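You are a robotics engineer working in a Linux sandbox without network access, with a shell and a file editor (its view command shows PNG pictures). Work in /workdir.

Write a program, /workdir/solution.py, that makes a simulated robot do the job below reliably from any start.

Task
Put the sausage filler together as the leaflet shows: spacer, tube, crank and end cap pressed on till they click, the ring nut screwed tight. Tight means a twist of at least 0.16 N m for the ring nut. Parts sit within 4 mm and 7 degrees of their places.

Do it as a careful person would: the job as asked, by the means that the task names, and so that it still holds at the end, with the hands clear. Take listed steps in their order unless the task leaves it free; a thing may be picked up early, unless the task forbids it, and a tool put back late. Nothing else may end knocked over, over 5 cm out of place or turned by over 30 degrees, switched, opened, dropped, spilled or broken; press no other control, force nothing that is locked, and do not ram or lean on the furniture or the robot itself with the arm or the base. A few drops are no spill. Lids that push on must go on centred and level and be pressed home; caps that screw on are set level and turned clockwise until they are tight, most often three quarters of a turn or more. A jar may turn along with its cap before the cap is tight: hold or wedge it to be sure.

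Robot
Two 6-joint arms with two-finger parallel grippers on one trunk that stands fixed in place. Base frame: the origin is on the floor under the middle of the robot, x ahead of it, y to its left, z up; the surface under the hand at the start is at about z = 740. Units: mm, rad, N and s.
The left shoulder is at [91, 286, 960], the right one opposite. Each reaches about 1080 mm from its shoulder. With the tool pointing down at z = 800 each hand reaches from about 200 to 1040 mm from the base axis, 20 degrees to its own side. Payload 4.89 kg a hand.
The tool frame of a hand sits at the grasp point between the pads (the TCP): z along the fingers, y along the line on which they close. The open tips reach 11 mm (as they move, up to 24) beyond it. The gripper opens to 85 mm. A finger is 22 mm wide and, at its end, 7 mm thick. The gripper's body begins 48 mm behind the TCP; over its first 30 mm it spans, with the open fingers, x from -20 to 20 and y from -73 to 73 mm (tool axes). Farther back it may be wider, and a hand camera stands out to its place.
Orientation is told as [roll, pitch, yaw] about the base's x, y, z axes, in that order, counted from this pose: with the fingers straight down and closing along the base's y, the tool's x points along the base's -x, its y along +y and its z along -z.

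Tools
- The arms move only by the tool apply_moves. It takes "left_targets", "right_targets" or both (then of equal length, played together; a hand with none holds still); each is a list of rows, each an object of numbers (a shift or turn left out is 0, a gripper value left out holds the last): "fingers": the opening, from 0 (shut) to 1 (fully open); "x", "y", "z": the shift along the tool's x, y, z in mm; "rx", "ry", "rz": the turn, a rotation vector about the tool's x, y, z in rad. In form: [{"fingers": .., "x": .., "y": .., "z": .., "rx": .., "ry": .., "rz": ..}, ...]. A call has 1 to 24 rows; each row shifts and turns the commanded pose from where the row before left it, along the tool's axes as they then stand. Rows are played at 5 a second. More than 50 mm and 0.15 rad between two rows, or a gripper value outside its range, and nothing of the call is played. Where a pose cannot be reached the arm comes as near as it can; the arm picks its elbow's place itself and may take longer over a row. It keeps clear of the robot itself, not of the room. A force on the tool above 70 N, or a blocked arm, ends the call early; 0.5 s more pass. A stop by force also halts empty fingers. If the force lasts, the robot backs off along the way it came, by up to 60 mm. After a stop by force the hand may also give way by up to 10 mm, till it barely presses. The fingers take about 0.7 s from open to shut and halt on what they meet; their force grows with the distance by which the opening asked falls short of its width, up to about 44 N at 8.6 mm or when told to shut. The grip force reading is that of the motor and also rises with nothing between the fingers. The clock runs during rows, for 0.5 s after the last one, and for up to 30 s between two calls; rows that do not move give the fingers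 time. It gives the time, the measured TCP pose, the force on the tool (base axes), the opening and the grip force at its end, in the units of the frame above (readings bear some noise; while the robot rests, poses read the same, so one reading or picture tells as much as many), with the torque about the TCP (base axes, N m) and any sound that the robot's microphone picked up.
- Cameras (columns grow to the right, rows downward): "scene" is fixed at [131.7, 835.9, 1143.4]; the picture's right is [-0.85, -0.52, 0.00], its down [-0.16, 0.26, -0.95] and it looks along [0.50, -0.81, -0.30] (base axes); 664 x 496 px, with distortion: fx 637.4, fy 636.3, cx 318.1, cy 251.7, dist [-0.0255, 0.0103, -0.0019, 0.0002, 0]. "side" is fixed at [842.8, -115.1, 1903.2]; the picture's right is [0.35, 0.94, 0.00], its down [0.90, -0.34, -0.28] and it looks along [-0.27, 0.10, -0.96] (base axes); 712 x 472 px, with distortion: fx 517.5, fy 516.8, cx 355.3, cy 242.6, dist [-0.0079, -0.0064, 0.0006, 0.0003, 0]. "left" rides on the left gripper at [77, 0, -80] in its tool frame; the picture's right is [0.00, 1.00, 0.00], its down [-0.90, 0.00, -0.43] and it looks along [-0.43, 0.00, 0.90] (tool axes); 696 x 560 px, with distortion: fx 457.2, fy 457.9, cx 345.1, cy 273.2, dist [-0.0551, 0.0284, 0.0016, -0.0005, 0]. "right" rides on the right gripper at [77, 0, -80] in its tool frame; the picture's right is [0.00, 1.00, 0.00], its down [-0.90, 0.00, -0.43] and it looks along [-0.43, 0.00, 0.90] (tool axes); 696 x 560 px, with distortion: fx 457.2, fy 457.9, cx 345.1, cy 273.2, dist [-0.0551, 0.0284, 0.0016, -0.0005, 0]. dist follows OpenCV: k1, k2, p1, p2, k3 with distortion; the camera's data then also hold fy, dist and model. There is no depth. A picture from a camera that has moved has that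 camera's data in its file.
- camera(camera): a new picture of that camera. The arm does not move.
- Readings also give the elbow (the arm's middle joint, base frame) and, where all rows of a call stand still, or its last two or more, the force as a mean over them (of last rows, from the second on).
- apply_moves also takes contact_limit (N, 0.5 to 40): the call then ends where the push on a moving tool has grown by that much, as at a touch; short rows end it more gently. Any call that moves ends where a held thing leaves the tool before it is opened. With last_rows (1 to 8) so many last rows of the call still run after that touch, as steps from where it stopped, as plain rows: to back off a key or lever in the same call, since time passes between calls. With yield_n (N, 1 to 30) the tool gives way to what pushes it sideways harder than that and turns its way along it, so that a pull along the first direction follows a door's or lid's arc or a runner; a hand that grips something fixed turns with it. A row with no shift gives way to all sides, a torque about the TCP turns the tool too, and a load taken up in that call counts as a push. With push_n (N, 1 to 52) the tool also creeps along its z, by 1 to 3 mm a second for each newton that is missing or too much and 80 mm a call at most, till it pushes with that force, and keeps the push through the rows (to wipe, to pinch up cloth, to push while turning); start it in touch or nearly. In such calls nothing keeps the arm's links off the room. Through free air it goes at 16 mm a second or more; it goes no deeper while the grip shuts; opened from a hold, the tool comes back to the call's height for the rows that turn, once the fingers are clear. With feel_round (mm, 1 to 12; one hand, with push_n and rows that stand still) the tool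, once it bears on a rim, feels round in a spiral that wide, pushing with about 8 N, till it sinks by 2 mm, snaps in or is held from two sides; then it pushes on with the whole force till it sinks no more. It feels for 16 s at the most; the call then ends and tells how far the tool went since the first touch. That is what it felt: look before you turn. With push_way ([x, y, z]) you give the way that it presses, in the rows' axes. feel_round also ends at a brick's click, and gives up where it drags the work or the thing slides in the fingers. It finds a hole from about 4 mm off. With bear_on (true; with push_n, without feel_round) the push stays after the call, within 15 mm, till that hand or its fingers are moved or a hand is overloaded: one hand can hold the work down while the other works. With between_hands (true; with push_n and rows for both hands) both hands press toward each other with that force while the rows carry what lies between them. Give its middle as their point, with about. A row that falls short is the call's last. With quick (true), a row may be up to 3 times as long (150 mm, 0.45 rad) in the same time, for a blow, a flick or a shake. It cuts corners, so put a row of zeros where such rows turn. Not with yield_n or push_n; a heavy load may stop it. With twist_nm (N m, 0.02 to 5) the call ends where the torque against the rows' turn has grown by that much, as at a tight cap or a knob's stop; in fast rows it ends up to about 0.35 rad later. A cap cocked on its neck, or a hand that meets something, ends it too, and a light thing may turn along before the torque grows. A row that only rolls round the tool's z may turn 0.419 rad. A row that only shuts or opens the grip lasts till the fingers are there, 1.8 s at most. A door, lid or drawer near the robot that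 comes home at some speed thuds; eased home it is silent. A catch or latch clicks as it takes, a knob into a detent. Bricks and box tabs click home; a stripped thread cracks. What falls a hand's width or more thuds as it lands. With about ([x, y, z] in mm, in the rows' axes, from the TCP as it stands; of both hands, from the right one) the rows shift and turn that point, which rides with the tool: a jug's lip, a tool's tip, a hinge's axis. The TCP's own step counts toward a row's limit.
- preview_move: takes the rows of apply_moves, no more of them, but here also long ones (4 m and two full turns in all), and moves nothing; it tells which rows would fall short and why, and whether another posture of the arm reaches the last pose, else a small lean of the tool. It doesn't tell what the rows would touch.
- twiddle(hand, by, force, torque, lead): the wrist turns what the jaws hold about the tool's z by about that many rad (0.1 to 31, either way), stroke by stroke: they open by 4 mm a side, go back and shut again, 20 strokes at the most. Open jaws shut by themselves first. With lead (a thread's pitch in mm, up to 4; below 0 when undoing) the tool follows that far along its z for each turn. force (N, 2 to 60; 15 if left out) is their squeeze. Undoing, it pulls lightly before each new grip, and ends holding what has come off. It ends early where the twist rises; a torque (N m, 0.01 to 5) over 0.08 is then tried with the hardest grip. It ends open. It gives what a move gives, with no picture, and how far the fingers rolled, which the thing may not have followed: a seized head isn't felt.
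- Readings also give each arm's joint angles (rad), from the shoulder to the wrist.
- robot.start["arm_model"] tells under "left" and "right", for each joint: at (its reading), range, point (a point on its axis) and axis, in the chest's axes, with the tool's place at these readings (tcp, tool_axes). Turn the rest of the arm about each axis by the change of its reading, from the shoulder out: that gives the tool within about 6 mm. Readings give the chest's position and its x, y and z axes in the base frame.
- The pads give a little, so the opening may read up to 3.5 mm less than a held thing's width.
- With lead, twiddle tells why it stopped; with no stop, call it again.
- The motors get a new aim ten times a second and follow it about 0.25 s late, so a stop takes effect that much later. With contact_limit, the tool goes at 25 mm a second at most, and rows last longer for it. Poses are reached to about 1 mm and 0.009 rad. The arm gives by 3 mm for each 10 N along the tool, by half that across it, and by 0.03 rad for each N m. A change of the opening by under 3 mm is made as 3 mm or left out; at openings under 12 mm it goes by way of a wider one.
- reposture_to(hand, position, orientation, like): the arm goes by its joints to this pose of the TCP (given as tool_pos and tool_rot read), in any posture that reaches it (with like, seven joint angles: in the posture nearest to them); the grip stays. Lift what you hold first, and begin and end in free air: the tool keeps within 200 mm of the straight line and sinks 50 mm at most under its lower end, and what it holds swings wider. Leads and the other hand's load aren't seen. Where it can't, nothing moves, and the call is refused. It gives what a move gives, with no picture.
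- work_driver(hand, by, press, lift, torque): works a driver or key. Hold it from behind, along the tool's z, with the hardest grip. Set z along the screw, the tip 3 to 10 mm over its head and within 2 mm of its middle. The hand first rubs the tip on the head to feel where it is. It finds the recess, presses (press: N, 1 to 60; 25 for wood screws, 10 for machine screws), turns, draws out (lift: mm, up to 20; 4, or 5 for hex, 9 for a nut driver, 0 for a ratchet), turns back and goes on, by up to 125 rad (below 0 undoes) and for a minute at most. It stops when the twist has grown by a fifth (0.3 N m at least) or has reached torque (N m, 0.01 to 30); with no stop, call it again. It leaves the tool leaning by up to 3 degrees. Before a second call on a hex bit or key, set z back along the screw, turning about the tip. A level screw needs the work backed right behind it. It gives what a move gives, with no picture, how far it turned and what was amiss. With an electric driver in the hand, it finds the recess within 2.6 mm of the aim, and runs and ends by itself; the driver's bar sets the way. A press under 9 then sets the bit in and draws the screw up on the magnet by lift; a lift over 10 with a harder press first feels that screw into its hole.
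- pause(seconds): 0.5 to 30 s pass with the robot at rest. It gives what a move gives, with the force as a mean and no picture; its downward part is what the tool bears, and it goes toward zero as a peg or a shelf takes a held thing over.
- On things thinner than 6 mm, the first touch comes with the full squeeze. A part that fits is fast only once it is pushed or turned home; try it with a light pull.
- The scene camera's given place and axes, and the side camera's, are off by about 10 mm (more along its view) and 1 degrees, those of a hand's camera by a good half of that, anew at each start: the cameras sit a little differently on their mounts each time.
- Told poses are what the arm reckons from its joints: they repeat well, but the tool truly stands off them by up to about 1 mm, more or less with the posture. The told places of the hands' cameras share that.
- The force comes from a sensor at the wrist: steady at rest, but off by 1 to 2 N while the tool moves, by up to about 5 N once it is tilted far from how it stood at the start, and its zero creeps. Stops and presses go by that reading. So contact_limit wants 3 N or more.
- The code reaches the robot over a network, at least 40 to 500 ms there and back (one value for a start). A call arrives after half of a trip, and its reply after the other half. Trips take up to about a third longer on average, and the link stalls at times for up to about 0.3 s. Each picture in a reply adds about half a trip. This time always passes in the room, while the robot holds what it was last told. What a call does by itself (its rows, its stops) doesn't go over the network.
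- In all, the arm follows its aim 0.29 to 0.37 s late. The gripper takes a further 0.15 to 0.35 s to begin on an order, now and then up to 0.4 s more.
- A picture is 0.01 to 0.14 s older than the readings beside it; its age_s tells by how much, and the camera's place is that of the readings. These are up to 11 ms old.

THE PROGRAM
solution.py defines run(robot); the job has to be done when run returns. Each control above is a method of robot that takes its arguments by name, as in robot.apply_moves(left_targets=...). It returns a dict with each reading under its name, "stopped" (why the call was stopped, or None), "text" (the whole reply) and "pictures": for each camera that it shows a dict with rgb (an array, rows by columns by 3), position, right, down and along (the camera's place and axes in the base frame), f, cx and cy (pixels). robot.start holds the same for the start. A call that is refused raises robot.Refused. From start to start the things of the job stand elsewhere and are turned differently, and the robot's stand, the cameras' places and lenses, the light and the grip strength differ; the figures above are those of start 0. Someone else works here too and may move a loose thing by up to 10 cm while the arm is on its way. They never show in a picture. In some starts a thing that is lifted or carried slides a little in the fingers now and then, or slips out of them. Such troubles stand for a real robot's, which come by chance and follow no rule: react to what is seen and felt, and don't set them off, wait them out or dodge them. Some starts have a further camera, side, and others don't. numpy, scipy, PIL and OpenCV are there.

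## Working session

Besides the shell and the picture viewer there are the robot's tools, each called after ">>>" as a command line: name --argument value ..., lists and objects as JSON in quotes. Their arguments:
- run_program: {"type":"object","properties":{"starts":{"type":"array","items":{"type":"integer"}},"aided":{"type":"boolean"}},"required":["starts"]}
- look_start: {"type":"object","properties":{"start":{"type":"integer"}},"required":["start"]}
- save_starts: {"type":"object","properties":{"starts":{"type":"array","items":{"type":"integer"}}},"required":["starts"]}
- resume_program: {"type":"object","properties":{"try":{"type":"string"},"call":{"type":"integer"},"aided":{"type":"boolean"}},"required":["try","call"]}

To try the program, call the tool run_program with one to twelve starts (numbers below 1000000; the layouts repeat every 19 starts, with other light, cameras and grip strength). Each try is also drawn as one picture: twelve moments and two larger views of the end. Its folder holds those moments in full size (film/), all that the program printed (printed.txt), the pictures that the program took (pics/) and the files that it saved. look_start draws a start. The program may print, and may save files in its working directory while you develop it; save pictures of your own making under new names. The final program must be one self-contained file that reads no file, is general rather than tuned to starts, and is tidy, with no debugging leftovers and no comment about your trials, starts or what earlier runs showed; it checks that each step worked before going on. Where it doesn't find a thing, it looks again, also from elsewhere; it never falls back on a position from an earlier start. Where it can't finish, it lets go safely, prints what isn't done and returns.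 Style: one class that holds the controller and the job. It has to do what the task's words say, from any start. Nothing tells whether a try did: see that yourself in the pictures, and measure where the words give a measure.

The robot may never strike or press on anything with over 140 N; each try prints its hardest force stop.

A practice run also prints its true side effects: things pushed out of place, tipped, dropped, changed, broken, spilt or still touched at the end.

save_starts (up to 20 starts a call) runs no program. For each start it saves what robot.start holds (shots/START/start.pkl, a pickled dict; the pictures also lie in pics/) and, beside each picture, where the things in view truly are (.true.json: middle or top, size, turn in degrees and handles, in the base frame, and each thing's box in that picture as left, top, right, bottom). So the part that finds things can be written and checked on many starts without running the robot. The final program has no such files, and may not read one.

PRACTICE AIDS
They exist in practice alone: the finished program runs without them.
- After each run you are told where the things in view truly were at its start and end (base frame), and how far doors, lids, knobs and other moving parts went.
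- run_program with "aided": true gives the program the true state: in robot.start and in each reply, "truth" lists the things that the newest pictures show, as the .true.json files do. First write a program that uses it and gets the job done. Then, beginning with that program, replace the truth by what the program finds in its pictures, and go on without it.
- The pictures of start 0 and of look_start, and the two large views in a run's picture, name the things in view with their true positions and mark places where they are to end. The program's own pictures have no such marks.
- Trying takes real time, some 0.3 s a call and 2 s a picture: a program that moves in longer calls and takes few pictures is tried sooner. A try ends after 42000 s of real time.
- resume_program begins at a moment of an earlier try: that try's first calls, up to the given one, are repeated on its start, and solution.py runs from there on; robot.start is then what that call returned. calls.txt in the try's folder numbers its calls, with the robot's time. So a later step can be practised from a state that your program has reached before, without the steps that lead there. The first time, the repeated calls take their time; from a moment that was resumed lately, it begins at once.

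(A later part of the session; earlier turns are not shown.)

```bash
cd /workdir && sed -n 520,900p job.py
```

```text
        balls += [(x, s * (half + 3.2), tip - z, 3.1) for x in (-8, -2.7, 2.7, 8) for z in (3, 8, 14, 21, 29)]
        balls += [(x, s * (half + 10), tip - z, 7) for x in (-6, 6) for z in (17, 30, 44)]
        balls += [(x, s * (0.47 * half + y), tip - z, 11) for x in (-9, 9) for y in (20, 43) for z in (54, 76)]
    return np.array(balls)


def posture(hand, poses, path=False):
    """For tool poses: how far the arm is from its limits (above zero is inside), and balls that fill its wrist.

    On a path the wrist has to roll from each pose to the next, and a limit that is passed at its start may stay so.
    """
    side = SIDES[hand]
    x, y, z, place = np.moveaxis(np.asarray(poses)[:, :3], 2, 0)
    wrist = place - 242 * z
    out = wrist - (60, 420 * side, 960)
    pan = np.arctan2(out[:, 1], out[:, 0]) + side * np.arcsin(np.minimum(134 / length(out[:, :2]), 1))
    across = np.c_[-np.sin(pan), np.cos(pan), 0 * pan]
    link = np.cross(z, across)
    bend, link = length(link), unit(link)
    stretch = length(out - 100 * link + 134 * side * across)
    roll = np.arctan2(np.sum(y * link, 1), -np.sum(x * link, 1))
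    margins = np.c_[(805 - stretch) / 60, (stretch - 190) / 40, (wrist[:, 0] - 355) / 20, (bend - 0.3) / 0.1,
                    (2.94 - np.abs(np.unwrap(roll) if path else roll)) / 0.25]
    margins -= path * np.minimum(margins[0], 0) * (margins < 0)
    centres = [wrist + 15 * link, *(wrist - 100 * link + side * k * across for k in (-10, 65, 140))]
    return margins, np.stack([np.c_[centre, np.full(len(centre), 68)] for centre in centres], 1)


# ---------------------------------------------------------------- the parts

TRAY_FLOOR = 4
AXIAL = frame(EX, EY)


def grip(lean, z, width, pad, spare=14, turns=range(0, 360, 15), at=SAME):
    """A way to take a part across the z of `at`, turned about it by any of the turns.

    The hand leans from that axis toward its x, the camera trailing. The axis' point z lies on a point of the pads:
    pad tells how far that is from their middle and from their tips.
    """
    lean = np.radians(lean)
    tool = frame((-np.sin(lean), 0, -np.cos(lean)), EY, (0, 0, z)) @ shift(-pad[0], 0, pad[1] - tip_reach(width))
    return [Data(tool=at @ turn(EZ, a) @ tool, unturned=at @ tool, point=moved(at, (0, 0, z)), way=-at[:3, 2],
                 width=width, opening=width + spare) for a in turns]


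def across(z, width, depth, leans=(90, 60), **options):
    """Grips round the point z of a part's axis, with the hand leaning toward either end."""
    return [g for flip in (0, 180) for lean in leans
            for g in grip(lean, 0, width, (0, depth), at=shift(z=z) @ turn(EX, flip), **options)]


def squat(height, width):
    """Grips on a short round part, whichever way up it is."""
    inset = max(0, 26 - width) + 1
    return [*across(height / 2, width, 5, (90,)),
            *(g for at in (SAME, shift(z=height) @ turn(EX, 180))
              for g in (*grip(0, 2, width, (0, 0), at=at), *grip(30, 2, width, CORNER, at=at),
                        *grip(60, 1.5 + inset, width, (inset - 11, 0), at=at)))]


def part(solids, hull=(), hand=None, seat=SAME, entry=0, stop=0, snug=7.5, clicks=False, grips=(), handles=(),
         shoves=(), rests=(SAME,), laid_out=1, period=0, tint=None):
    """A part of the filler, in a frame in which it goes on along -z.

    seat is its pose in the barrel's frame, entry how far from there it first meets the others, and stop how near the
    fingers can bring it; within snug of that, it is past every rim. It is put on with one of its grips and pushed
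    further with one of its shoves; its handles only serve to lay it down anew. The rests are its ways to lie, the
    handiest first; it is laid out on one of the first laid_out of them. period is the turn about z after which it is
    the same again (0 for a round part). A tint weighs the logs of red, green and blue, and tells what their sum should
    be at least.
    """
    thing = shape(solids, hull)
    rests = [grounded(thing, T) for T in rests]
    handles = [*handles, *grips]
    for handle in handles:
        handle.level = handle.tool if period else handle.unturned
        balls = hand_balls(handle.opening)
        handle.rank = min([len(rests)] + [i for i, T in enumerate(rests) if T[2] @ handle.level[:, 2] < -0.3
                                          and np.all(moved(T @ handle.level, balls[:, :3])[:, 2] > balls[:, 3] - 1)])
    return Data(**vars(thing), hand=hand, seat=seat, entry=entry, stop=stop, snug=snug, clicks=clicks, grips=grips,
                handles=handles, shoves=shoves, rests=rests, laid_out=rests[:laid_out], period=period, tint=tint)


def grounded(thing, T):
    """The pose T, shifted so that the thing stands over the origin."""
    return shift(*-moved(T, thing.middle)[:2], -moved(T, thing.cloud)[:, 2].min()) @ T


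def tumbles(thing, step):
    """A part's rests, and all the ways in which it may lean on something, some degrees apart."""
    return [*thing.rests, *(grounded(thing, turn(EY, -tilt) @ turn(EZ, roll)) for tilt in np.arange(0, 181, step)
                            for roll in np.arange(0, thing.period or 1, step / max(np.sin(np.radians(tilt)), 0.01)))]


def tray(hand, cradles):
    rims = [*(block((162.5 * s, 164.6 * s), (-115, 115), (4, 12)) for s in (-1, 1)),
            *(block((-145, 145), (132.3 * s, 134.6 * s), (4, 12)) for s in (-1, 1))]
    return part(rims, [block((-163, 163), (-133, 133), (0, TRAY_FLOOR)), *cradles], hand, period=40)


def at_front(x):
    return frame(-EX, EY, (x, 0, 0))


def at_rear(x):
    return frame(EX, -EY, (x, 0, 0))


CORNER = (-11, 0)
ON_STAND = shift(4, 0, 128.5)    # the barrel's frame, seen from the stand
LABEL = [(x, -44, 14) for x in range(-45, 45)]
NECK = shift(x=4)
PITCH = 2.5
HANDLE = shift(x=73)
LYING = turn(EY, -90)
ANY_WAY_UP = [SAME, LYING, turn(EY, 180)]
PARTS = {
    "stand": part(
        [block((-79.8, 79.8), (-64.8, 64.8), (6.9, 13.7)), block((-20, 20), (-20, 20), (13.7, 70)),
         *(block((12.7 * s, 20 * s), (-20, 20), (70, 100)) for s in (-1, 1)),
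         *(block((-12.7, 12.7), (12.7 * s, 20 * s), (70, 100)) for s in (-1, 1)),
         *(ring(3.5, frame(EY, EZ, (0, 20.03 * s, 84))) for s in (-1, 1))],
        hull=[block((-76, 76), (-61, 61), (0, 7))], seat=inv(ON_STAND), period=180, tint=(1, -1, 0, 0.6),
        grips=[g for lean in (0, 20) for g in grip(lean, 78, 40, (0, 18), 30, range(0, 360, 90))]),
    "barrel": part(
        [lathe([(17.6, -44), (22.5, -44), (23, -42), (23, 32.4), (23, 44), (6.5, 44), (6.5, 32.4), (17.6, 32.4)],
               AXIAL, soft=(2,)),
         lathe([(16, 10), (20, 10), (20, 69.5), (17, 69.5), (16, 68.5)], NECK),
         block((-22, 14), (-16, 16), (-28.5, -22)), block((-16, 8), (-12, 12), (-54, -28.5))],
        hull=[block((-14, 6), (-10, 10), (-56.5, -54))], hand="right", entry=28, period=360,
        rests=[turn(EX, -92.5), turn(EY, 90), turn(EX, 92.5), LYING],
        grips=[g for lean in (0, 15, 30, 47, 60) for g in grip(lean, 50, 40, (0, 15), 24, range(0, 360, 30), NECK)],
        handles=[g for lean in (90, 55) for g in grip(lean, 38, 45, (0, 8), 16, range(0, 360, 30), at_front(0))],
        shoves=grip(44, 0, 22, CORNER, at=at_rear(44))),
    "lock pin": part(
        [lathe([(0, 0), (1.2, 0), (3, 4), (3, 46), (10, 46), (10, 64), (8, 66), (0, 66)], soft=(2,))],
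        hand="left", seat=frame(-EY, -EX, (-4, 26, -44.5)), entry=46, rests=[LYING, turn(EY, 180)],
        grips=grip(60, 50.6, 20, (11, 6), 12), handles=[*across(56, 20, 4, (90,)), *across(30, 6, 2, (55,))],
        stop=20, shoves=grip(60, 69, 0, (-8, 3), 0)),
    "auger": part(
        [lathe([(0, 0), (3, 0), (3, 9), (4.4, 9), (4.4, 23), (6, 23), (6, 47), (16.5, 47), (16.5, 50), (9, 50),
                (9, 115.3), (4, 115.3), (4, 128), (0, 128)])],
        hull=[lathe([(0, 50.5), (17, 50.5), (17, 114), (0, 114)])],
        hand="left", seat=at_front(79), entry=123, rests=[LYING],
        grips=grip(90, 87, 34, (0, 8), 16, range(0, 360, 10)),
        handles=[*across(64, 34, 6, (90, 60)), *across(100, 34, 6, (90, 60))], stop=51,
        shoves=grip(90, 128, 0, (-11, 7), 0)),
    "spacer": part(
        [lathe([(14.5, 0), (17.2, 0), (17.2, 6), (22.5, 6), (22.5, 16), (15.3, 16), (14.5, 15.2)]),
         lathe([(5.4, 0), (7.7, 0), (7.7, 6.4), (5.4, 6.4)])],
        hand="left", seat=at_front(-38.3), entry=11, snug=6.6, clicks=True, rests=ANY_WAY_UP,
        grips=grip(44, 6.3, 45, CORNER), handles=squat(16, 45), shoves=grip(44, 16, 30, CORNER), tint=(-1, 0, 1, 0)),
    "tube": part(
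        [lathe([(11, 0), (14, 0), (14, 8.4), (22.5, 8.4), (22.5, 10.7), (13.7, 10.7), (9.5, 76), (7.3, 76)])],
        hand="left", seat=at_front(-46.3), entry=9, clicks=True, rests=[SAME, turn(EY, -101)],
        grips=[*grip(90, 27, 25.5, (0, 8), 14, range(0, 360, 10)), *grip(44, 14, 26.5, CORNER)],
        handles=[*across(27, 25.5, 8, (90,)), *across(45, 23.5, 6, (90, 60, 40))], laid_out=2,
        shoves=grip(44, 10.7, 32, CORNER)),
    "ring nut": part(
        [lathe([(16.6, 26), (27.7, 26), (27.7, 30), (16.6, 30)]), ring(23.4, shift(z=-0.1)), ring(28.8, shift(z=-0.1))],
        hull=[lathe([(23.5, 0), (30, 0), (30, 28), (23.5, 28)])],
        hand="left", seat=at_front(-32.5), entry=90, snug=11, rests=ANY_WAY_UP,
        grips=grip(45, 4, 58.5, CORNER, 17), handles=squat(30, 58.5)),
    "thrust collar": part(
        [lathe([(6.9, 0.8), (7.7, 0), (13, 0), (13, 11), (7.7, 11), (6.9, 10.2)])],
        hand="right", seat=at_rear(44), entry=35, rests=ANY_WAY_UP, grips=grip(44, 1.3, 26, CORNER),
        handles=squat(11, 26), tint=(-1, 1, 0, 0)),
    "crank": part(
        [lathe([(5.1, 0), (12, 0), (12, 13.5), (5.1, 13.5)]), block((10, 84), (-6, 6), (1, 9)),
         lathe([(0, 9), (6.7, 9), (10.4, 41), (9.1, 57), (7, 60), (0, 60)], HANDLE, soft=(2, 3, 4))],
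        hand="right", seat=at_rear(55.5) @ turn(EZ, 180), entry=24, period=360, clicks=True, laid_out=3,
        rests=[SAME, turn(EY, 3.5) @ turn(EX, 86), turn(EY, 3.5) @ turn(EX, -86)],
        grips=grip(44, 1.8, 24, CORNER, 14, (150, 165, 180, 195, 210)),
        handles=[*(g for lean in (35, 45, 55, 65, 90, -90) for side in (90, 270)
                   for g in grip(lean, 40, 21, (5, 5), 14, range(side - 20, side + 21, 10), HANDLE)),
                 *(g for roll, width in ((0, 12), (90, 8), (180, 12), (270, 8)) for lean in (0, 25)
                   for g in grip(lean, 0, width, (0, 2), 14, (0, 180), shift(40, 0, 5) @ turn(EX, roll)))]),
    "end cap": part(
        [lathe([(0, 9), (3.8, 9), (3.8, 0), (11, 0), (11, 16), (9, 18), (0, 18)])],
        hand="right", seat=at_rear(70), entry=9, snug=5.8, clicks=True, rests=ANY_WAY_UP,
        grips=grip(44, 3, 22, CORNER), handles=squat(18, 22), shoves=grip(44, 18, 0, CORNER),
        tint=(-0.33, -0.33, -0.33, -4.3)),
    "hopper": part(
        [lathe([(20.5, 0), (23.5, 0), (23.5, 18), (52.2, 30), (52.2, 48), (49.6, 48), (49.6, 32), (25.6, 21),
                (17, 21), (16, 20), (16, 18), (20.5, 18)])],
        hand="right", seat=NECK @ shift(z=51.5), entry=18, rests=[SAME, turn(EY, -46), LYING, turn(EY, 180)],
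        grips=[g for a in range(0, 360, 15) for side in (-1, 1) for lean in (0, 20)
               for g in grip(lean, 41, 3.5, (0, 6), 20, (0,), turn(EZ, a) @ shift(y=50.5 * side))],
        handles=grip(60, -17, 47, CORNER, at=turn(EX, 180))),
    "pusher": part(
        [lathe([(0, 0), (14, 0), (15, 2), (15, 44), (21, 44), (21, 49), (11, 49), (11, 77), (14, 82), (14, 89),
                (11, 91), (0, 91)], soft=(1, 2, 7, 8, 9, 10))],
        hand="right", seat=NECK @ shift(z=29.5), entry=43, rests=[SAME, turn(EY, -82)],
        grips=[*(g for lean in (0, 20) for g in grip(lean, 85, 28, (0, 12), 20, range(0, 360, 30))),
               *grip(55, 85, 28, (0, 6), 16)],
        handles=[*across(25, 30, 6), *across(85, 28, 6, (90,))]),
}
CRADLED = {
    "lock pin": ("green tray", shift(-60, -60, 23) @ LYING),
    "auger": ("green tray", shift(104.5, -73, 27) @ turn(EZ, -90) @ LYING),
    "barrel": ("orange tray", shift(90, 56, 61.5) @ turn(EZ, -89)),
}
TRAYS = {
    "green tray": tray("left", [block((-22, 0), (-half, half), (z - 4, z + 4), CRADLED[name][1]) for name, half, z in (
        ("lock pin", 14.4, 56.4), ("lock pin", 7.4, 10.3), ("auger", 21.7, 56.8), ("auger", 21.7, 104.7))]),
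    "orange tray": tray("right", [block((-29, 21), (-25, 25), (-60, -31), CRADLED["barrel"][1])]),
}
THINGS = {
    **PARTS, **TRAYS,
    "table": shape([block((0, 1600), (-1000, 1000), (-60, 0))]),
    "leaflet": shape([block((0, 200), (-600, 600), (0, 330), turn(EY, 30))]),    # all the room that it may take
    "unseen": shape([block((300, 1200), (-800, 800), (0, 135))]),               # where parts not yet found may be
}
ROOM = ("table", "leaflet", "unseen")

# ---------------------------------------------------------------- the job

OTHER = {"left": "right", "right": "left"}
PARKED = {hand: shift(500, 400 * side, 1020) @ DOWN for hand, side in SIDES.items()}
STILL = [np.zeros(6)] * 3
SEEN = 0.45    # the share of a thing's edges that must show for it to count as seen
NUDGES = ((0, 0), (1.3, 0), (-1.3, 0), (0, 1.3), (0, -1.3), (1.8, 1.8), (-1.8, 1.8), (-1.8, -1.8), (1.8, -1.8))


class Trouble(Exception):
    """Something went wrong that may be mended by looking and trying again."""


class FillerJob:
    def __init__(self, robot):
        self.robot = robot
        self.reply = robot.start
        self.places = {"table": shift(z=TABLE), "unseen": shift(z=TABLE), "leaflet": shift(830, 0, TABLE)}
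        self.loads = {}                             # what each hand carries; such a part has no place
        self.fitted = []                            # the parts that are on the filler
        self.astray = set()                         # the parts that have to be searched for again
        self.balked = collections.Counter()         # how often each grip has been tried in vain
        self.clicked = False                        # whether a click was heard in this try
        self.catches = 0                            # clicks less pops, since the part was brought to the filler
        self.surveys = 0
        self.zero = dict.fromkeys(SIDES, np.zeros(3))
        self.mounts = dict.fromkeys(SIDES, SAME)    # where each hand camera is, seen from where it is told to be
        self.lenses = {hand: make_view(robot.start["pictures"][hand], SAME, []) for hand in SIDES}
        self.aims = {hand: self.lenses[hand].told @ inv(CAMERA) for hand in SIDES}
        self.bias = {hand: self.aims[hand][:3, 3] - robot.start[hand + "_tool_pos"] for hand in SIDES}

    # ------------------------------------------------------------ moving

    def tool(self, hand):
        axes = Rotation.from_euler("xyz", self.reply[hand + "_tool_rot"]).as_matrix()
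        return pose(self.reply[hand + "_tool_pos"] + self.bias[hand], axes) @ DOWN

    def width(self, hand):
        return self.reply[hand + "_gripper_width"]

    def force(self, hand):
        """The force on a hand since it was last zeroed."""
        return np.array(self.reply.get(hand + "_mean force") or self.reply[hand + "_wrist_force"]) - self.zero[hand]

    def play(self, steps, opening=None, **options):
        """Plays a list of steps for each hand, and keeps track of where the hands are told to be."""
        rows = {hand + "_targets": [dict(zip(("x", "y", "z", "rx", "ry", "rz"), map(float, step)))
                                    for step in steps[hand]] for hand in steps}
        for hand in steps if opening is not None else ():
            rows[hand + "_targets"][0]["fingers"] = min(opening / 85, 1.0)
        self.reply = self.robot.apply_moves(**rows, **options)
        heard = str(self.reply.get("heard"))
        self.clicked |= "snap" in heard
        self.catches += heard.count("snap") - heard.count("pop")
        for hand in steps:
            for step in steps[hand]:
                self.aims[hand] = self.aims[hand] @ twist(step)
            miss = untwist(inv(self.aims[hand]) @ self.tool(hand))
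            lost = self.reply["stopped"] or "push_n" in options or length(miss[:3]) > 2 or length(miss[3:]) > 0.02
            self.aims[hand] = self.aims[hand] @ twist(miss * (1.0 if lost else 0.3))
        for hand, load in list(self.loads.items()):
            if self.width(hand) < 0.4 * load.grip.width:
                del self.loads[hand]
                self.astray.add(load.name)
                raise Trouble(f"the {load.name} has slipped out of the fingers")
        return self.reply["stopped"]

    def fingers(self, hand, opening):
        self.play({hand: STILL[:1]}, opening)

    def move(self, hand, waypoints, opening=None, stride=45.0, swing=0.14, then=(), **options):
        """Goes through the waypoints in straight lines. Tells whether a limit among the options ended the move."""
        poses = [self.aims[hand], *along_path(self.aims[hand], waypoints, stride, swing)]
        steps = [untwist(inv(a) @ b) for a, b in zip(poses, poses[1:])] + list(then)
        for first in range(len(steps) % -24, len(steps), 24):
            stopped = self.play({hand: steps[max(first, 0):first + 24]}, None if first > 0 else opening, **options)
            if stopped and "left the tool" in stopped:
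                self.play({hand: STILL})
                here = min(range(len(poses)), key=lambda i: length(untwist(inv(poses[i]) @ self.tool(hand))))
                return self.move(hand, poses[here + 1:] or poses[-1:], None, stride, swing, then, **options)
            if stopped and not options:
                raise Trouble(f"the {hand} arm was stopped ({stopped})")
            if stopped:
                return True
            if "out of reach" in self.reply["text"] and length(self.tool(hand)[:, 3] - poses[-1][:, 3]) > 10:
                raise Trouble(f"the {hand} arm does not reach so far")
        return False

    def settle(self, hand, goal):
        """Goes gently to a pose, and takes the force there as zero."""
        self.move(hand, [goal], stride=15, then=STILL)
        self.zero[hand] = self.zero[hand] + self.force(hand)

    def feel(self, hand, step, stride=2.0, force=6):
        """Shifts the hand slowly by a step, or till it touches something. Tells whether it did."""
        return self.move(hand, [shift(*step) @ self.aims[hand]], stride=stride, contact_limit=force)

    def back_off(self, hand, step):
        self.move(hand, [shift(*step) @ self.tool(hand)], stride=15)

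    def bear(self, pushes):
        """Shifts the hands' aims by as much as their arms give, so that each pushes with the force asked of it."""
        steps = {}
        for hand, push in pushes.items():
            lacking = (push + self.force(hand)) @ self.tool(hand)[:3, :3]
            steps[hand] = [np.r_[GIVE * lacking / 3, 0, 0, 0]] * 3 + STILL
        self.play(steps)
        self.aims.update({hand: self.tool(hand) for hand in pushes})

    def relax(self, *hands):
        for _ in range(4):
            if max(length(self.force(hand)) for hand in hands) < 3:
                break
            self.bear(dict.fromkeys(hands, np.zeros(3)))

    # ------------------------------------------------------------ keeping clear

    def things(self, *skip):
        return [(THINGS[name], T) for name, T in self.places.items() if name not in skip]

    def balls(self, hand, poses, opening, load=None, path=False):
        """Balls that fill the hand, its load and its wrist at each pose, and the arm's margins there."""
        own = hand_balls(opening)
        if load:
            cloud = moved(load.pose, PARTS[load.name].cloud[::3])
            own = np.vstack([own, np.c_[cloud, np.ones(len(cloud))]])
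        margins, wrist = posture(hand, poses, path)
        return np.concatenate([[np.c_[moved(T, own[:, :3]), own[:, 3]] for T in poses], wrist], 1), margins

    def strain(self, hand, poses, opening, skip=(), load=None, room=1.5, slack=0.0, path=False):
        """For each tool pose, how cramped it is for the arm and the hand; infinite where it can't be taken."""
        balls, margins = self.balls(hand, poses, opening, load, path)
        flat = balls.reshape(-1, 4)
        gaps = np.full(len(flat), 70.0)
        other = OTHER[hand]
        for ball in self.balls(other, [self.tool(other)], self.width(other))[0][0]:
            if ball[3] > 5:
                gaps = np.minimum(gaps, length(flat[:, :3] - ball[:3]) - ball[3] - flat[:, 3] - 3)
        for thing, T in self.things(*skip):
            local = moved(inv(T), flat[:, :3])
            near = length(local - thing.middle) - flat[:, 3] < thing.radius + 70
            for solid in thing.bulk:
                gaps[near] = np.minimum(gaps[near], distance_to(solid, local[near]) - flat[near, 3])
        gaps = gaps.reshape(len(poses), -1)
        cost = np.exp(-margins).sum(1) + 0.3 * np.exp(-gaps / (room + 0.2 * balls[..., 3])).sum(1)
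        return np.where((margins.min(1) > -0.2 * slack) & (gaps.min(1) > -slack), cost, np.inf)

    def route(self, hand, goal, opening):
        """The waypoints of the least cramped way to a pose, or None. If need be, the wrist unwinds on the way."""
        start = self.tool(hand)
        for unwindings in ([(), (0,)], itertools.product((-60, 60), repeat=2)):
            routes = []
            for yaws, top in itertools.product(unwindings, np.arange(min(start[2, 3], goal[2, 3], 1120), 1130, 40)):
                up, over = (shift(z=max(top - T[2, 3], 0)) @ T for T in (start, goal))
                x, y, z = (up[:3, 3] + over[:3, 3]) / 2
                for ahead in {x, min(x, 580)} if yaws else {x}:
                    waypoints = [up, *(shift(ahead, y, z) @ turn(EZ, yaw) @ DOWN for yaw in yaws), over, goal]
                    poses = [start, *along_path(start, waypoints, 25, 0.2)]
                    cost = self.strain(hand, poses, opening, load=self.loads.get(hand), room=5, slack=1.5, path=True)
                    routes.append((np.sum(cost[1:] + 0.3), waypoints))
            cost, waypoints = min(routes, key=lambda route: route[0])
            if cost < np.inf:
                return waypoints
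        return None
```

```bash
cd /workdir && sed -n 900,1270p job.py
```

```text
    def travel(self, hand, goal, opening=None):
        waypoints = self.route(hand, goal, max(self.width(hand), opening or 0))
        if waypoints is None:
            raise Trouble(f"the {hand} hand has no free way")
        self.move(hand, waypoints, opening)

    def withdraw(self, hand):
        """Feels its way back and up with a hand that is hemmed in."""
        if self.route(hand, PARKED[hand], self.width(hand)) is None:
            self.feel(hand, 50 * unit(EZ - self.tool(hand)[:3, 2]), 4.5, 15)

    def park(self, hand):
        if length(untwist(inv(PARKED[hand]) @ self.tool(hand))) > 3:
            self.withdraw(hand)
            self.travel(hand, PARKED[hand])

    # ------------------------------------------------------------ looking

    def look(self, hand):
        picture = self.robot.camera(camera=hand)["pictures"][hand]
        screens = [(hand_shape(self.width(side)), self.tool(side)) for side in SIDES]
        return make_view(picture, self.mounts[hand], screens)

    def survey(self, hand):
        """Pictures of the hand's side of the table; no two surveys in a row are taken from the same places."""
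        self.surveys += 1
        aside = np.array([(0, 0, 0), (-40, 50, -30), (10, -50, -20)])[(self.surveys - 1) // 2 % 3]
        self.park(OTHER[hand])
        views = []
        for x, y in ((520, 450), (770, 450), (650, 310), (770, 170), (520, 170)):
            self.travel(hand, shift(*(aside + (x, y * SIDES[hand], 1090))) @ DOWN, None if hand in self.loads else 85)
            views.append(self.look(hand))
        return views

    def floor(self, place):
        """The height of the table or the tray under a place."""
        return TABLE + TRAY_FLOOR * any(np.all(np.abs(moved(inv(self.places[name]), place)[:2]) < (163, 133))
                                        for name in TRAYS if name in self.places)

    def cradle(self, name):
        tray, place = CRADLED[name]
        return self.places[tray] @ place

    def crowded(self, name, T):
        """Whether a thing at pose T would run into any other."""
        cloud = moved(T, THINGS[name].cloud)
        return any(distance_to(solid, moved(inv(at), cloud)).min() < -0.5 for other, at in self.things(name, *ROOM)
                   for solid in other.bulk if length(at[:3, 3] - T[:3, 3]) < 300)

    def rested(self, name, T):
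        """The pose T, made exact if the thing is plainly on one of its rests."""
        thing = THINGS[name]
        middle, roll = moved(T, thing.middle), SAME if thing.period else turn(EZ, -heading(T[2]))
        rest = min((rest @ roll for rest in thing.rests), key=lambda rest: angle(rest[2, :3], T[2, :3]))
        floor = TABLE if name in TRAYS else self.floor(middle)
        if name in CRADLED and length(moved(self.cradle(name), thing.middle) - middle) < 10:
            rest, floor = shift(*-moved(self.cradle(name), thing.middle)[:2]) @ self.cradle(name) @ roll, 0
        exact = shift(*middle[:2], floor) @ turn(EZ, heading((T @ inv(rest))[:, 0])) @ rest
        near = angle(rest[2, :3], T[2, :3]) < 6 and length(moved(exact, thing.middle) - middle) < 5
        return exact if name in TRAYS or near and not (floor and self.crowded(name, exact)) else T

    def fit_on_table(self, name, guess, views, spread):
        """Fits a thing to those three of the views that show it best."""
        thing, screens = THINGS[name], self.things(name, *ROOM)
        middle = moved(guess, thing.middle)
        views = sorted(views, key=lambda view: len(edges(thing, guess, view, screens, 6.0)[0])
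                       / length(view.eye[:3, 3] - middle))[-3:]
        found = fit(thing, guess, views, shift(*middle), spread, screens)
        return changed(found, pose=self.rested(name, found.pose))

    def spot(self, name, views, corners, rests):
        """The poses between two corners of the table at which the views may show a thing, the likeliest first."""
        thing = THINGS[name]
        known = self.things(name, *ROOM, *(self.fitted if name in self.fitted else ()))
        chart = make_chart(views, *np.sort(corners, 0), known)
        tries = sorted((each for rest in rests for each in search(chart, thing, rest)), key=lambda each: -each[1])
        middles = np.array([moved(T, thing.middle) for T, _ in tries])
        worth = [score - 0.02 * np.sum(length(middles[:i] - middles[i]) < 30) for i, (_, score) in enumerate(tries)]
        spread, fits = (4, 4, 4, 1, 1, 2) if thing.radius > 100 else (3, 3, 2.5, 4, 4, 5), []
        for i in np.argsort(worth)[::-1][:3 + len(rests)][:18]:
            if worth[i] > max(worth) - 0.1 or len(rests) > 3:
                rise = 0 if name in TRAYS else self.floor(middles[i]) - TABLE
                fits.append(self.fit_on_table(name, shift(z=rise) @ tries[i][0], views, spread))
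        best = max(fits, key=lambda found: found.share).pose
        pivot = shift(*moved(best, thing.middle))
        for yaw in (0,) if thing.radius > 100 else (-6, 0, 6):
            fits.append(self.fit_on_table(name, pivot @ turn(EZ, yaw) @ inv(pivot) @ best, views, spread))
        return sorted(fits, key=lambda found: -found.share)

    def half(self, hand, name):
        """Two corners of the hand's side of the table."""
        near, far = (480, 1040) if name in TRAYS else self.bench()[0] + np.array([-195, 200])
        return (near, -160 * SIDES[hand]), (far, 680 * SIDES[hand])

    def find_laid_out(self, name, hand, views):
        """The pose of a thing that lies as it was laid out, or None."""
        if name in CRADLED:
            found = self.fit_on_table(name, self.cradle(name), views, (2, 2, 0.5, 0.5, 0.5, 2))
        else:
            found = self.spot(name, views, self.half(hand, name), THINGS[name].laid_out)[0]
        return found.pose if found.share > SEEN - 0.1 * (name in CRADLED) else None

    def find_tumbled(self, name, hand, views):
        """The pose of a part that may lie in any way, or None. The likeliest places get a close look."""
        def likelihood(found):
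            as_laid_out = any(abs(rest[2, 2] - found.pose[2, 2]) < 0.1 for rest in part.laid_out)
            return found.share + 0.03 * as_laid_out

        part, tried, fits = PARTS[name], [], []
        for tray in (tray for tray in TRAYS if TRAYS[tray].hand == hand):
            self.places[tray] = self.fit_on_table(tray, self.places[tray], views, (4, 4, 1, 0.3, 0.3, 1.5)).pose
        roughs = self.spot(name, views, self.half(hand, name), tumbles(part, 45 if part.period else 22.5))
        if name in CRADLED:
            roughs.append(self.fit_on_table(name, self.cradle(name), views, (3, 3, 1, 2, 2, 2)))
        for rough in sorted(roughs, key=likelihood, reverse=True):
            middle = moved(rough.pose, part.middle)
            if len(tried) == 3 or rough.share < 0.3 or any(found.share > SEEN + 0.15 for found in fits):
                break
            if all(length(middle - other) > 30 for other in tried):
                tried.append(middle)
                close = self.imagine(name, rough.pose, lambda: self.look_round(hand, middle, 4, 0.85))
                if len(close) > 1:
                    fits += self.spot(name, close, middle[:2] + [(-35, -35), (35, 35)], tumbles(part, 15))
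                    fits.append(self.fit_on_table(name, rough.pose, close, (3, 3, 3, 4, 4, 4)))
        return max((found for found in fits if found.share > SEEN), key=likelihood, default=Data(pose=None)).pose

    def find(self, name, known=None):
        """Finds a thing in the known surveys, or else in new ones."""
        first = THINGS[name].hand or "left"
        for hand in (first, first, OTHER[first])[:3 if name in PARTS else 2]:
            views = known[hand] if known else self.survey(hand)
            for view in views:
                view.eye = view.told @ self.mounts[hand]
            T = (self.find_laid_out if known or name in (*TRAYS, "stand") else self.find_tumbled)(name, hand, views)
            known = None
            if T is not None:
                break
        else:
            raise Trouble(f"the {name} is nowhere to be seen")
        if name == "stand" and name in self.places:
            T = T @ turn(EZ, 180 * (T[:, 0] @ self.places[name][:, 0] < 0))
            self.shift_filler(T @ inv(self.places[name]))
        self.places[name] = T
        self.astray.discard(name)

    def bench(self):
        """The point on the table midway between the trays."""
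        return np.mean([self.places[name][:3, 3] for name in TRAYS], 0)

    def look_round(self, hand, point, count, scale=1.0):
        """Up to so many pictures of a point from different sides."""
        views = []
        for bearing, dip, distance in ((0, 60, 270), (60, 50, 260), (100, 70, 240), (0, 85, 230), (-60, 50, 260),
                                       (-100, 70, 240), (25, 42, 300), (-25, 72, 330), (45, 65, 260), (-45, 40, 280)):
            eye = shift(*point) @ turn(EZ, bearing) @ turn(EY, dip) @ frame(EX, EZ) @ shift(z=-scale * distance)
            goal = eye @ inv(CAMERA)
            waypoints = len(views) < count and self.strain(hand, [goal], 85)[0] < 5 and self.route(hand, goal, 85)
            if waypoints:
                self.move(hand, waypoints, 85)
                views.append(self.look(hand))
        return views

    def calibrate(self, hand):
        """Finds how the hand's camera sits on its mount, and where the stand is and which way its label faces."""
        self.park(OTHER[hand])
        stand, views = PARTS["stand"], self.look_round(hand, (*self.places["stand"][:2, 3], TABLE + 50), 6)
        mount, T, agreeing = find_mount(stand, self.places["stand"], views, self.mounts[hand])
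        if agreeing < max(3, len(views) - 1):
            self.astray.add("stand")
            raise Trouble(f"the {hand} camera can't make out the stand")
        self.mounts[hand] = mount
        self.places["stand"] = max((T, T @ turn(EZ, 180)), key=lambda T: lettering(stand, T, LABEL, views))

    def take_stock(self):
        views = {hand: self.survey(hand) for hand in SIDES}
        for name in (*TRAYS, "stand"):
            self.find(name, views)
        self.places["leaflet"] = shift(max(self.places[name][0, 3] for name in TRAYS) + 205, 0, TABLE)
        for hand in ("right", "left"):
            self.calibrate(hand)
        for name in (*TRAYS, *CRADLED, "hopper", "spacer", "ring nut", "thrust collar", "end cap", "pusher", "tube",
                     "crank"):
            self.find(name, views)
        del self.places["unseen"]

    def peek(self, hand, like, name, point, aside=False):
        """Takes a close picture of a point of a part, with the tool turned like the given pose or well aside of it."""
        swings = [(axis, degrees) for axis in (EX, EY, EX + EY, EX - EY) for degrees in (-50, -35, 35, 50)]
        load, opening = self.loads.get(hand), self.width(hand) if hand in self.loads else 85
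        around = moved(self.places[name], PARTS[name].cloud)
        around = around[np.argsort(length(around - point))[:150:3]]
        screens = self.things(name, *ROOM)
        goals, costs = [], []
        for (axis, degrees), distance in itertools.product(swings if aside else [(EX, 0)], (180, 220, 270)):
            eye = pose(point, (like @ CAMERA)[:3, :3]) @ turn(axis, degrees) @ shift(z=-distance)
            goals.append(eye @ inv(CAMERA))
            blockers = [(PARTS[load.name], goals[-1] @ load.pose)] if load else []
            seen = in_sight(changed(self.lenses[hand], eye=eye), around, screens + blockers).mean()
            costs.append(3 * (1 - seen) + distance / 200 - abs(degrees) / 40 + 2 * max(eye[2, 2] + 0.5, 0))
        costs = costs + self.strain(hand, goals, opening, load=load, room=6)
        for i in np.argsort(costs)[:3]:
            waypoints = costs[i] < np.inf and self.route(hand, goals[i], opening)
            if waypoints:
                self.move(hand, waypoints, None if load else 85)
                return [self.look(hand)]
        return []

    def sight_part(self, name, views):
        """Fits a part that lies about to close views of it."""
        found = self.fit_on_table(name, self.places[name], views, (3, 3, 1.5, 3, 3, 4))
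        if found.least < SEEN - 0.1 or found.share < SEEN:
            self.astray.add(name)
            raise Trouble(f"the {name} is not where it was")
        self.places[name] = found.pose

    def shift_filler(self, change):
        for name in self.fitted:
            self.places[name] = change @ self.places[name]

    def sight_filler(self, views, base):
        """Fits the stand, or the barrel with what is fast on it, and moves all fitted parts along with it."""
        names = [name for name in self.fitted if name == base or base == "barrel" and PARTS[name].clicks]
        before = self.places[base]
        fast = {**PARTS, "crank": changed(PARTS["crank"], solids=PARTS["crank"].solids[:1])}    # its arm swings
        thing = joined([(fast[name], inv(before) @ self.places[name]) for name in names])
        found = fit(thing, before, views, before, (3, 3, 1, 0.5, 0.5, 2), self.things(*names, *ROOM))
        if found.share < SEEN:
            self.astray.add("stand")
            raise Trouble(f"the {base} is not where it was")
        self.shift_filler(found.pose @ inv(before))

    def sight_load(self, hand, views):
        """Finds how the part sits in the fingers. From then on it hides from the views what is behind it."""
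        load, tool = self.loads[hand], views[-1].told @ inv(CAMERA)
        part = PARTS[load.name]
        pivot = pose(moved(tool @ load.pose, load.grip.point), tool[:3, :3])

        def near(T):
            return max((fit(part, T @ turn(EZ, roll), views[-1:], pivot, (1, 0.7, 1, 1.5, 3, 1.5))
                        for roll in (range(-15, 16, 5) if part.period else (0,))), key=lambda result: result.share)

        found = near(tool @ load.pose)
        downs = [(T @ inv(load.pose))[2, :3] * (-1, 0, -1) for T in (load.home, tool @ load.pose)]
        slips = [0 * EZ, *(far * unit(down) for far in (8, 16, 24) for down in downs)]
        for sag, slip in itertools.product((0, -12, 12, -24, 24), slips):
            if found.share < SEEN + 0.15:
                guess = pivot @ turn(EY, sag) @ shift(*slip) @ inv(pivot) @ tool @ load.pose
                slid = fit(part, guess, views[-1:], pivot, (4, 0.7, 4, 2, 6, 2))
                found = near(slid.pose) if slid.share > found.share + 0.05 else found
        if found.share < SEEN - 0.1:
            raise Trouble(f"the {load.name} has shifted in the fingers")
        load.pose = inv(tool) @ found.pose
        for view in views:
            view.screens.append((part, view.told @ inv(CAMERA) @ load.pose))

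    # ------------------------------------------------------------ taking and leaving

    def grip_strains(self, hand, name, T, grips):
        """How cramped each of the grips is for a part at pose T, on the way in and as the fingers shut."""
        costs = np.full(len(grips), np.inf)
        downward = [i for i, g in enumerate(grips) if T[2] @ g.tool[:, 2] < -0.3]
        for width, opening in {(grips[i].width, grips[i].opening) for i in downward}:
            some = [i for i in downward if (grips[i].width, grips[i].opening) == (width, opening)]
            poses = [T @ grips[i].tool @ shift(z=-back) for back in (0, 20, 70) for i in some]
            costs[some] = self.imagine(name, T, lambda: self.strain(hand, poses, opening)).reshape(3, -1).sum(0)
            costs[some] += 0.2 * self.strain(hand, poses[:len(some)], width, [name], slack=1)
        return costs + [self.balked[id(each)] ** 2 for each in grips]

    def take(self, hand, name, chosen):
        """Looks at a part from two sides on the way to it, grips it and lifts it."""
        T = self.places[name]
        self.balked[id(chosen)] += 1
        views = self.peek(hand, T @ chosen.tool, name, moved(T, PARTS[name].middle), aside=True)
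        if views:
            self.sight_part(name, views)
        above = self.places[name] @ chosen.tool @ shift(z=-50)
        self.fingers(hand, 85 if self.route(hand, above, 85) else chosen.opening)
        self.travel(hand, above)
        self.sight_part(name, [*views, self.look(hand)])
        goal = self.places[name] @ chosen.tool
        self.move(hand, [goal @ shift(z=-40)], chosen.opening, then=STILL)
        short = 0
        if self.move(hand, [goal], stride=4.5, contact_limit=7):
            short = (inv(self.tool(hand)) @ goal)[2, 3] + 1
            goal = goal @ shift(z=-short)
            self.move(hand, [goal])
        if short < 5:
            self.fingers(hand, 0)
        if abs(self.width(hand) - chosen.width) > min(4.5, 0.7 * chosen.width):
            self.fingers(hand, chosen.opening)
            self.move(hand, [goal @ shift(z=-50)], stride=15)
            self.astray.add(name)
            raise Trouble(f"the fingers did not get round the {name}")
        T = self.places.pop(name)
        self.balked.clear()
        self.loads[hand] = Data(name=name, grip=chosen, pose=inv(goal) @ T, home=T, offers=0)
        self.move(hand, [shift(z=12 if name == "stand" else 45) @ goal], stride=12)

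    def release(self, hand):
        load = self.loads.pop(hand)
        self.places[load.name] = self.tool(hand) @ load.pose
        self.fingers(hand, load.grip.opening)
        self.move(hand, [self.tool(hand) @ shift(z=-45)], stride=20)

    def set_down(self, hand, T):
        """Carries the load to a pose on the table or a tray, and leaves it there."""
        name, goal = self.loads[hand].name, T @ inv(self.loads[hand].pose)
        height = 12 if name == "stand" else 35
        self.travel(hand, shift(z=height) @ goal)
        self.settle(hand, shift(z=height) @ goal)
        if not self.feel(hand, (6 - height) * EZ, 4.5):
            self.feel(hand, -13 * EZ, 1.5, 4)
        self.release(hand)
        self.places[name] = T

    def put_back(self, which=lambda load: True):
        """Puts what the hands still hold back where they took it."""
        for hand, load in list(self.loads.items()):
            if which(load):
                self.set_down(hand, load.home)

    def free_spots(self, name):
        """A few places on and beside a part's tray that are far from all other things."""
        centre = next(self.places[tray][:2, 3] for tray in TRAYS if TRAYS[tray].hand == PARTS[name].hand)
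        grid = centre + np.stack(np.meshgrid(np.arange(-130, 131, 20), np.arange(-200, 201, 20), indexing="ij"), -1)
        taken = np.vstack([moved(T, thing.cloud)[:, :2] for thing, T in self.things(name, *ROOM)])
        room = np.minimum(cKDTree(taken).query(grid)[0], 100) - 0.05 * length(grid - (650, centre[1]))
        return [grid[i, j] for i, j in peaks(room, 5, 2)]

    def fetch_strains(self, name, T):
        part = PARTS[name]
        costs = self.grip_strains(part.hand, name, T, part.grips)
        return costs + self.grip_strains(part.hand, name, self.seat(name), part.grips) if part.period else costs

    def awkwardness(self, name, T):
        """How much it takes to get a part from pose T into one of its grips; some 200 for each time it is laid anew."""
        part = PARTS[name]
        cost = self.fetch_strains(name, T).min()
        if cost == np.inf:
            detours = [200 * (1 + handle.rank) for handle in part.handles]
            cost = np.min(self.grip_strains(part.hand, name, T, part.handles) + detours)
        return min(cost, 2000)

    def imagine(self, name, T, cost):
        """What the cost would be if a part were at another pose."""
        places, self.places = self.places, {**self.places, name: T}
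        try:
            return cost()
        finally:
            self.places = places

    def layings(self, hand, name, hindrance):
        """The ways for a hand to lay a part down on a free spot: each a cost, a handle and the part's new pose."""
        part, kinds = PARTS[name], {}
        now = self.grip_strains(hand, name, self.places[name], part.handles)
        for i in np.argsort(now)[:np.sum(now < np.inf)]:
            kinds.setdefault(part.handles[i].level.tobytes(), (now[i], part.handles[i]))
        levelled = [changed(handle, tool=handle.level) for _, handle in kinds.values()]
        for spot, rest, yaw in itertools.product(self.free_spots(name), part.rests, range(0, 360, 30)):
            T = shift(*spot, self.floor((*spot, 0))) @ turn(EZ, yaw) @ rest
            costs = self.grip_strains(hand, name, shift(z=1) @ T, levelled)
            if np.any(costs < np.inf) and not self.crowded(name, shift(z=1) @ T):
                later = self.awkwardness(name, T) + self.imagine(name, T, hindrance)
                for cost, (first, handle) in zip(costs, kinds.values()):
                    yield first + cost + later, handle, T @ handle.level @ inv(handle.tool)

    def lay_anew(self, name, hindrance=lambda: 0):
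        """Lays a part down where it hinders little, if possible so that it can then be taken as it must."""
        for hand in (PARTS[name].hand, OTHER[PARTS[name].hand]):
            self.park(OTHER[hand])
```

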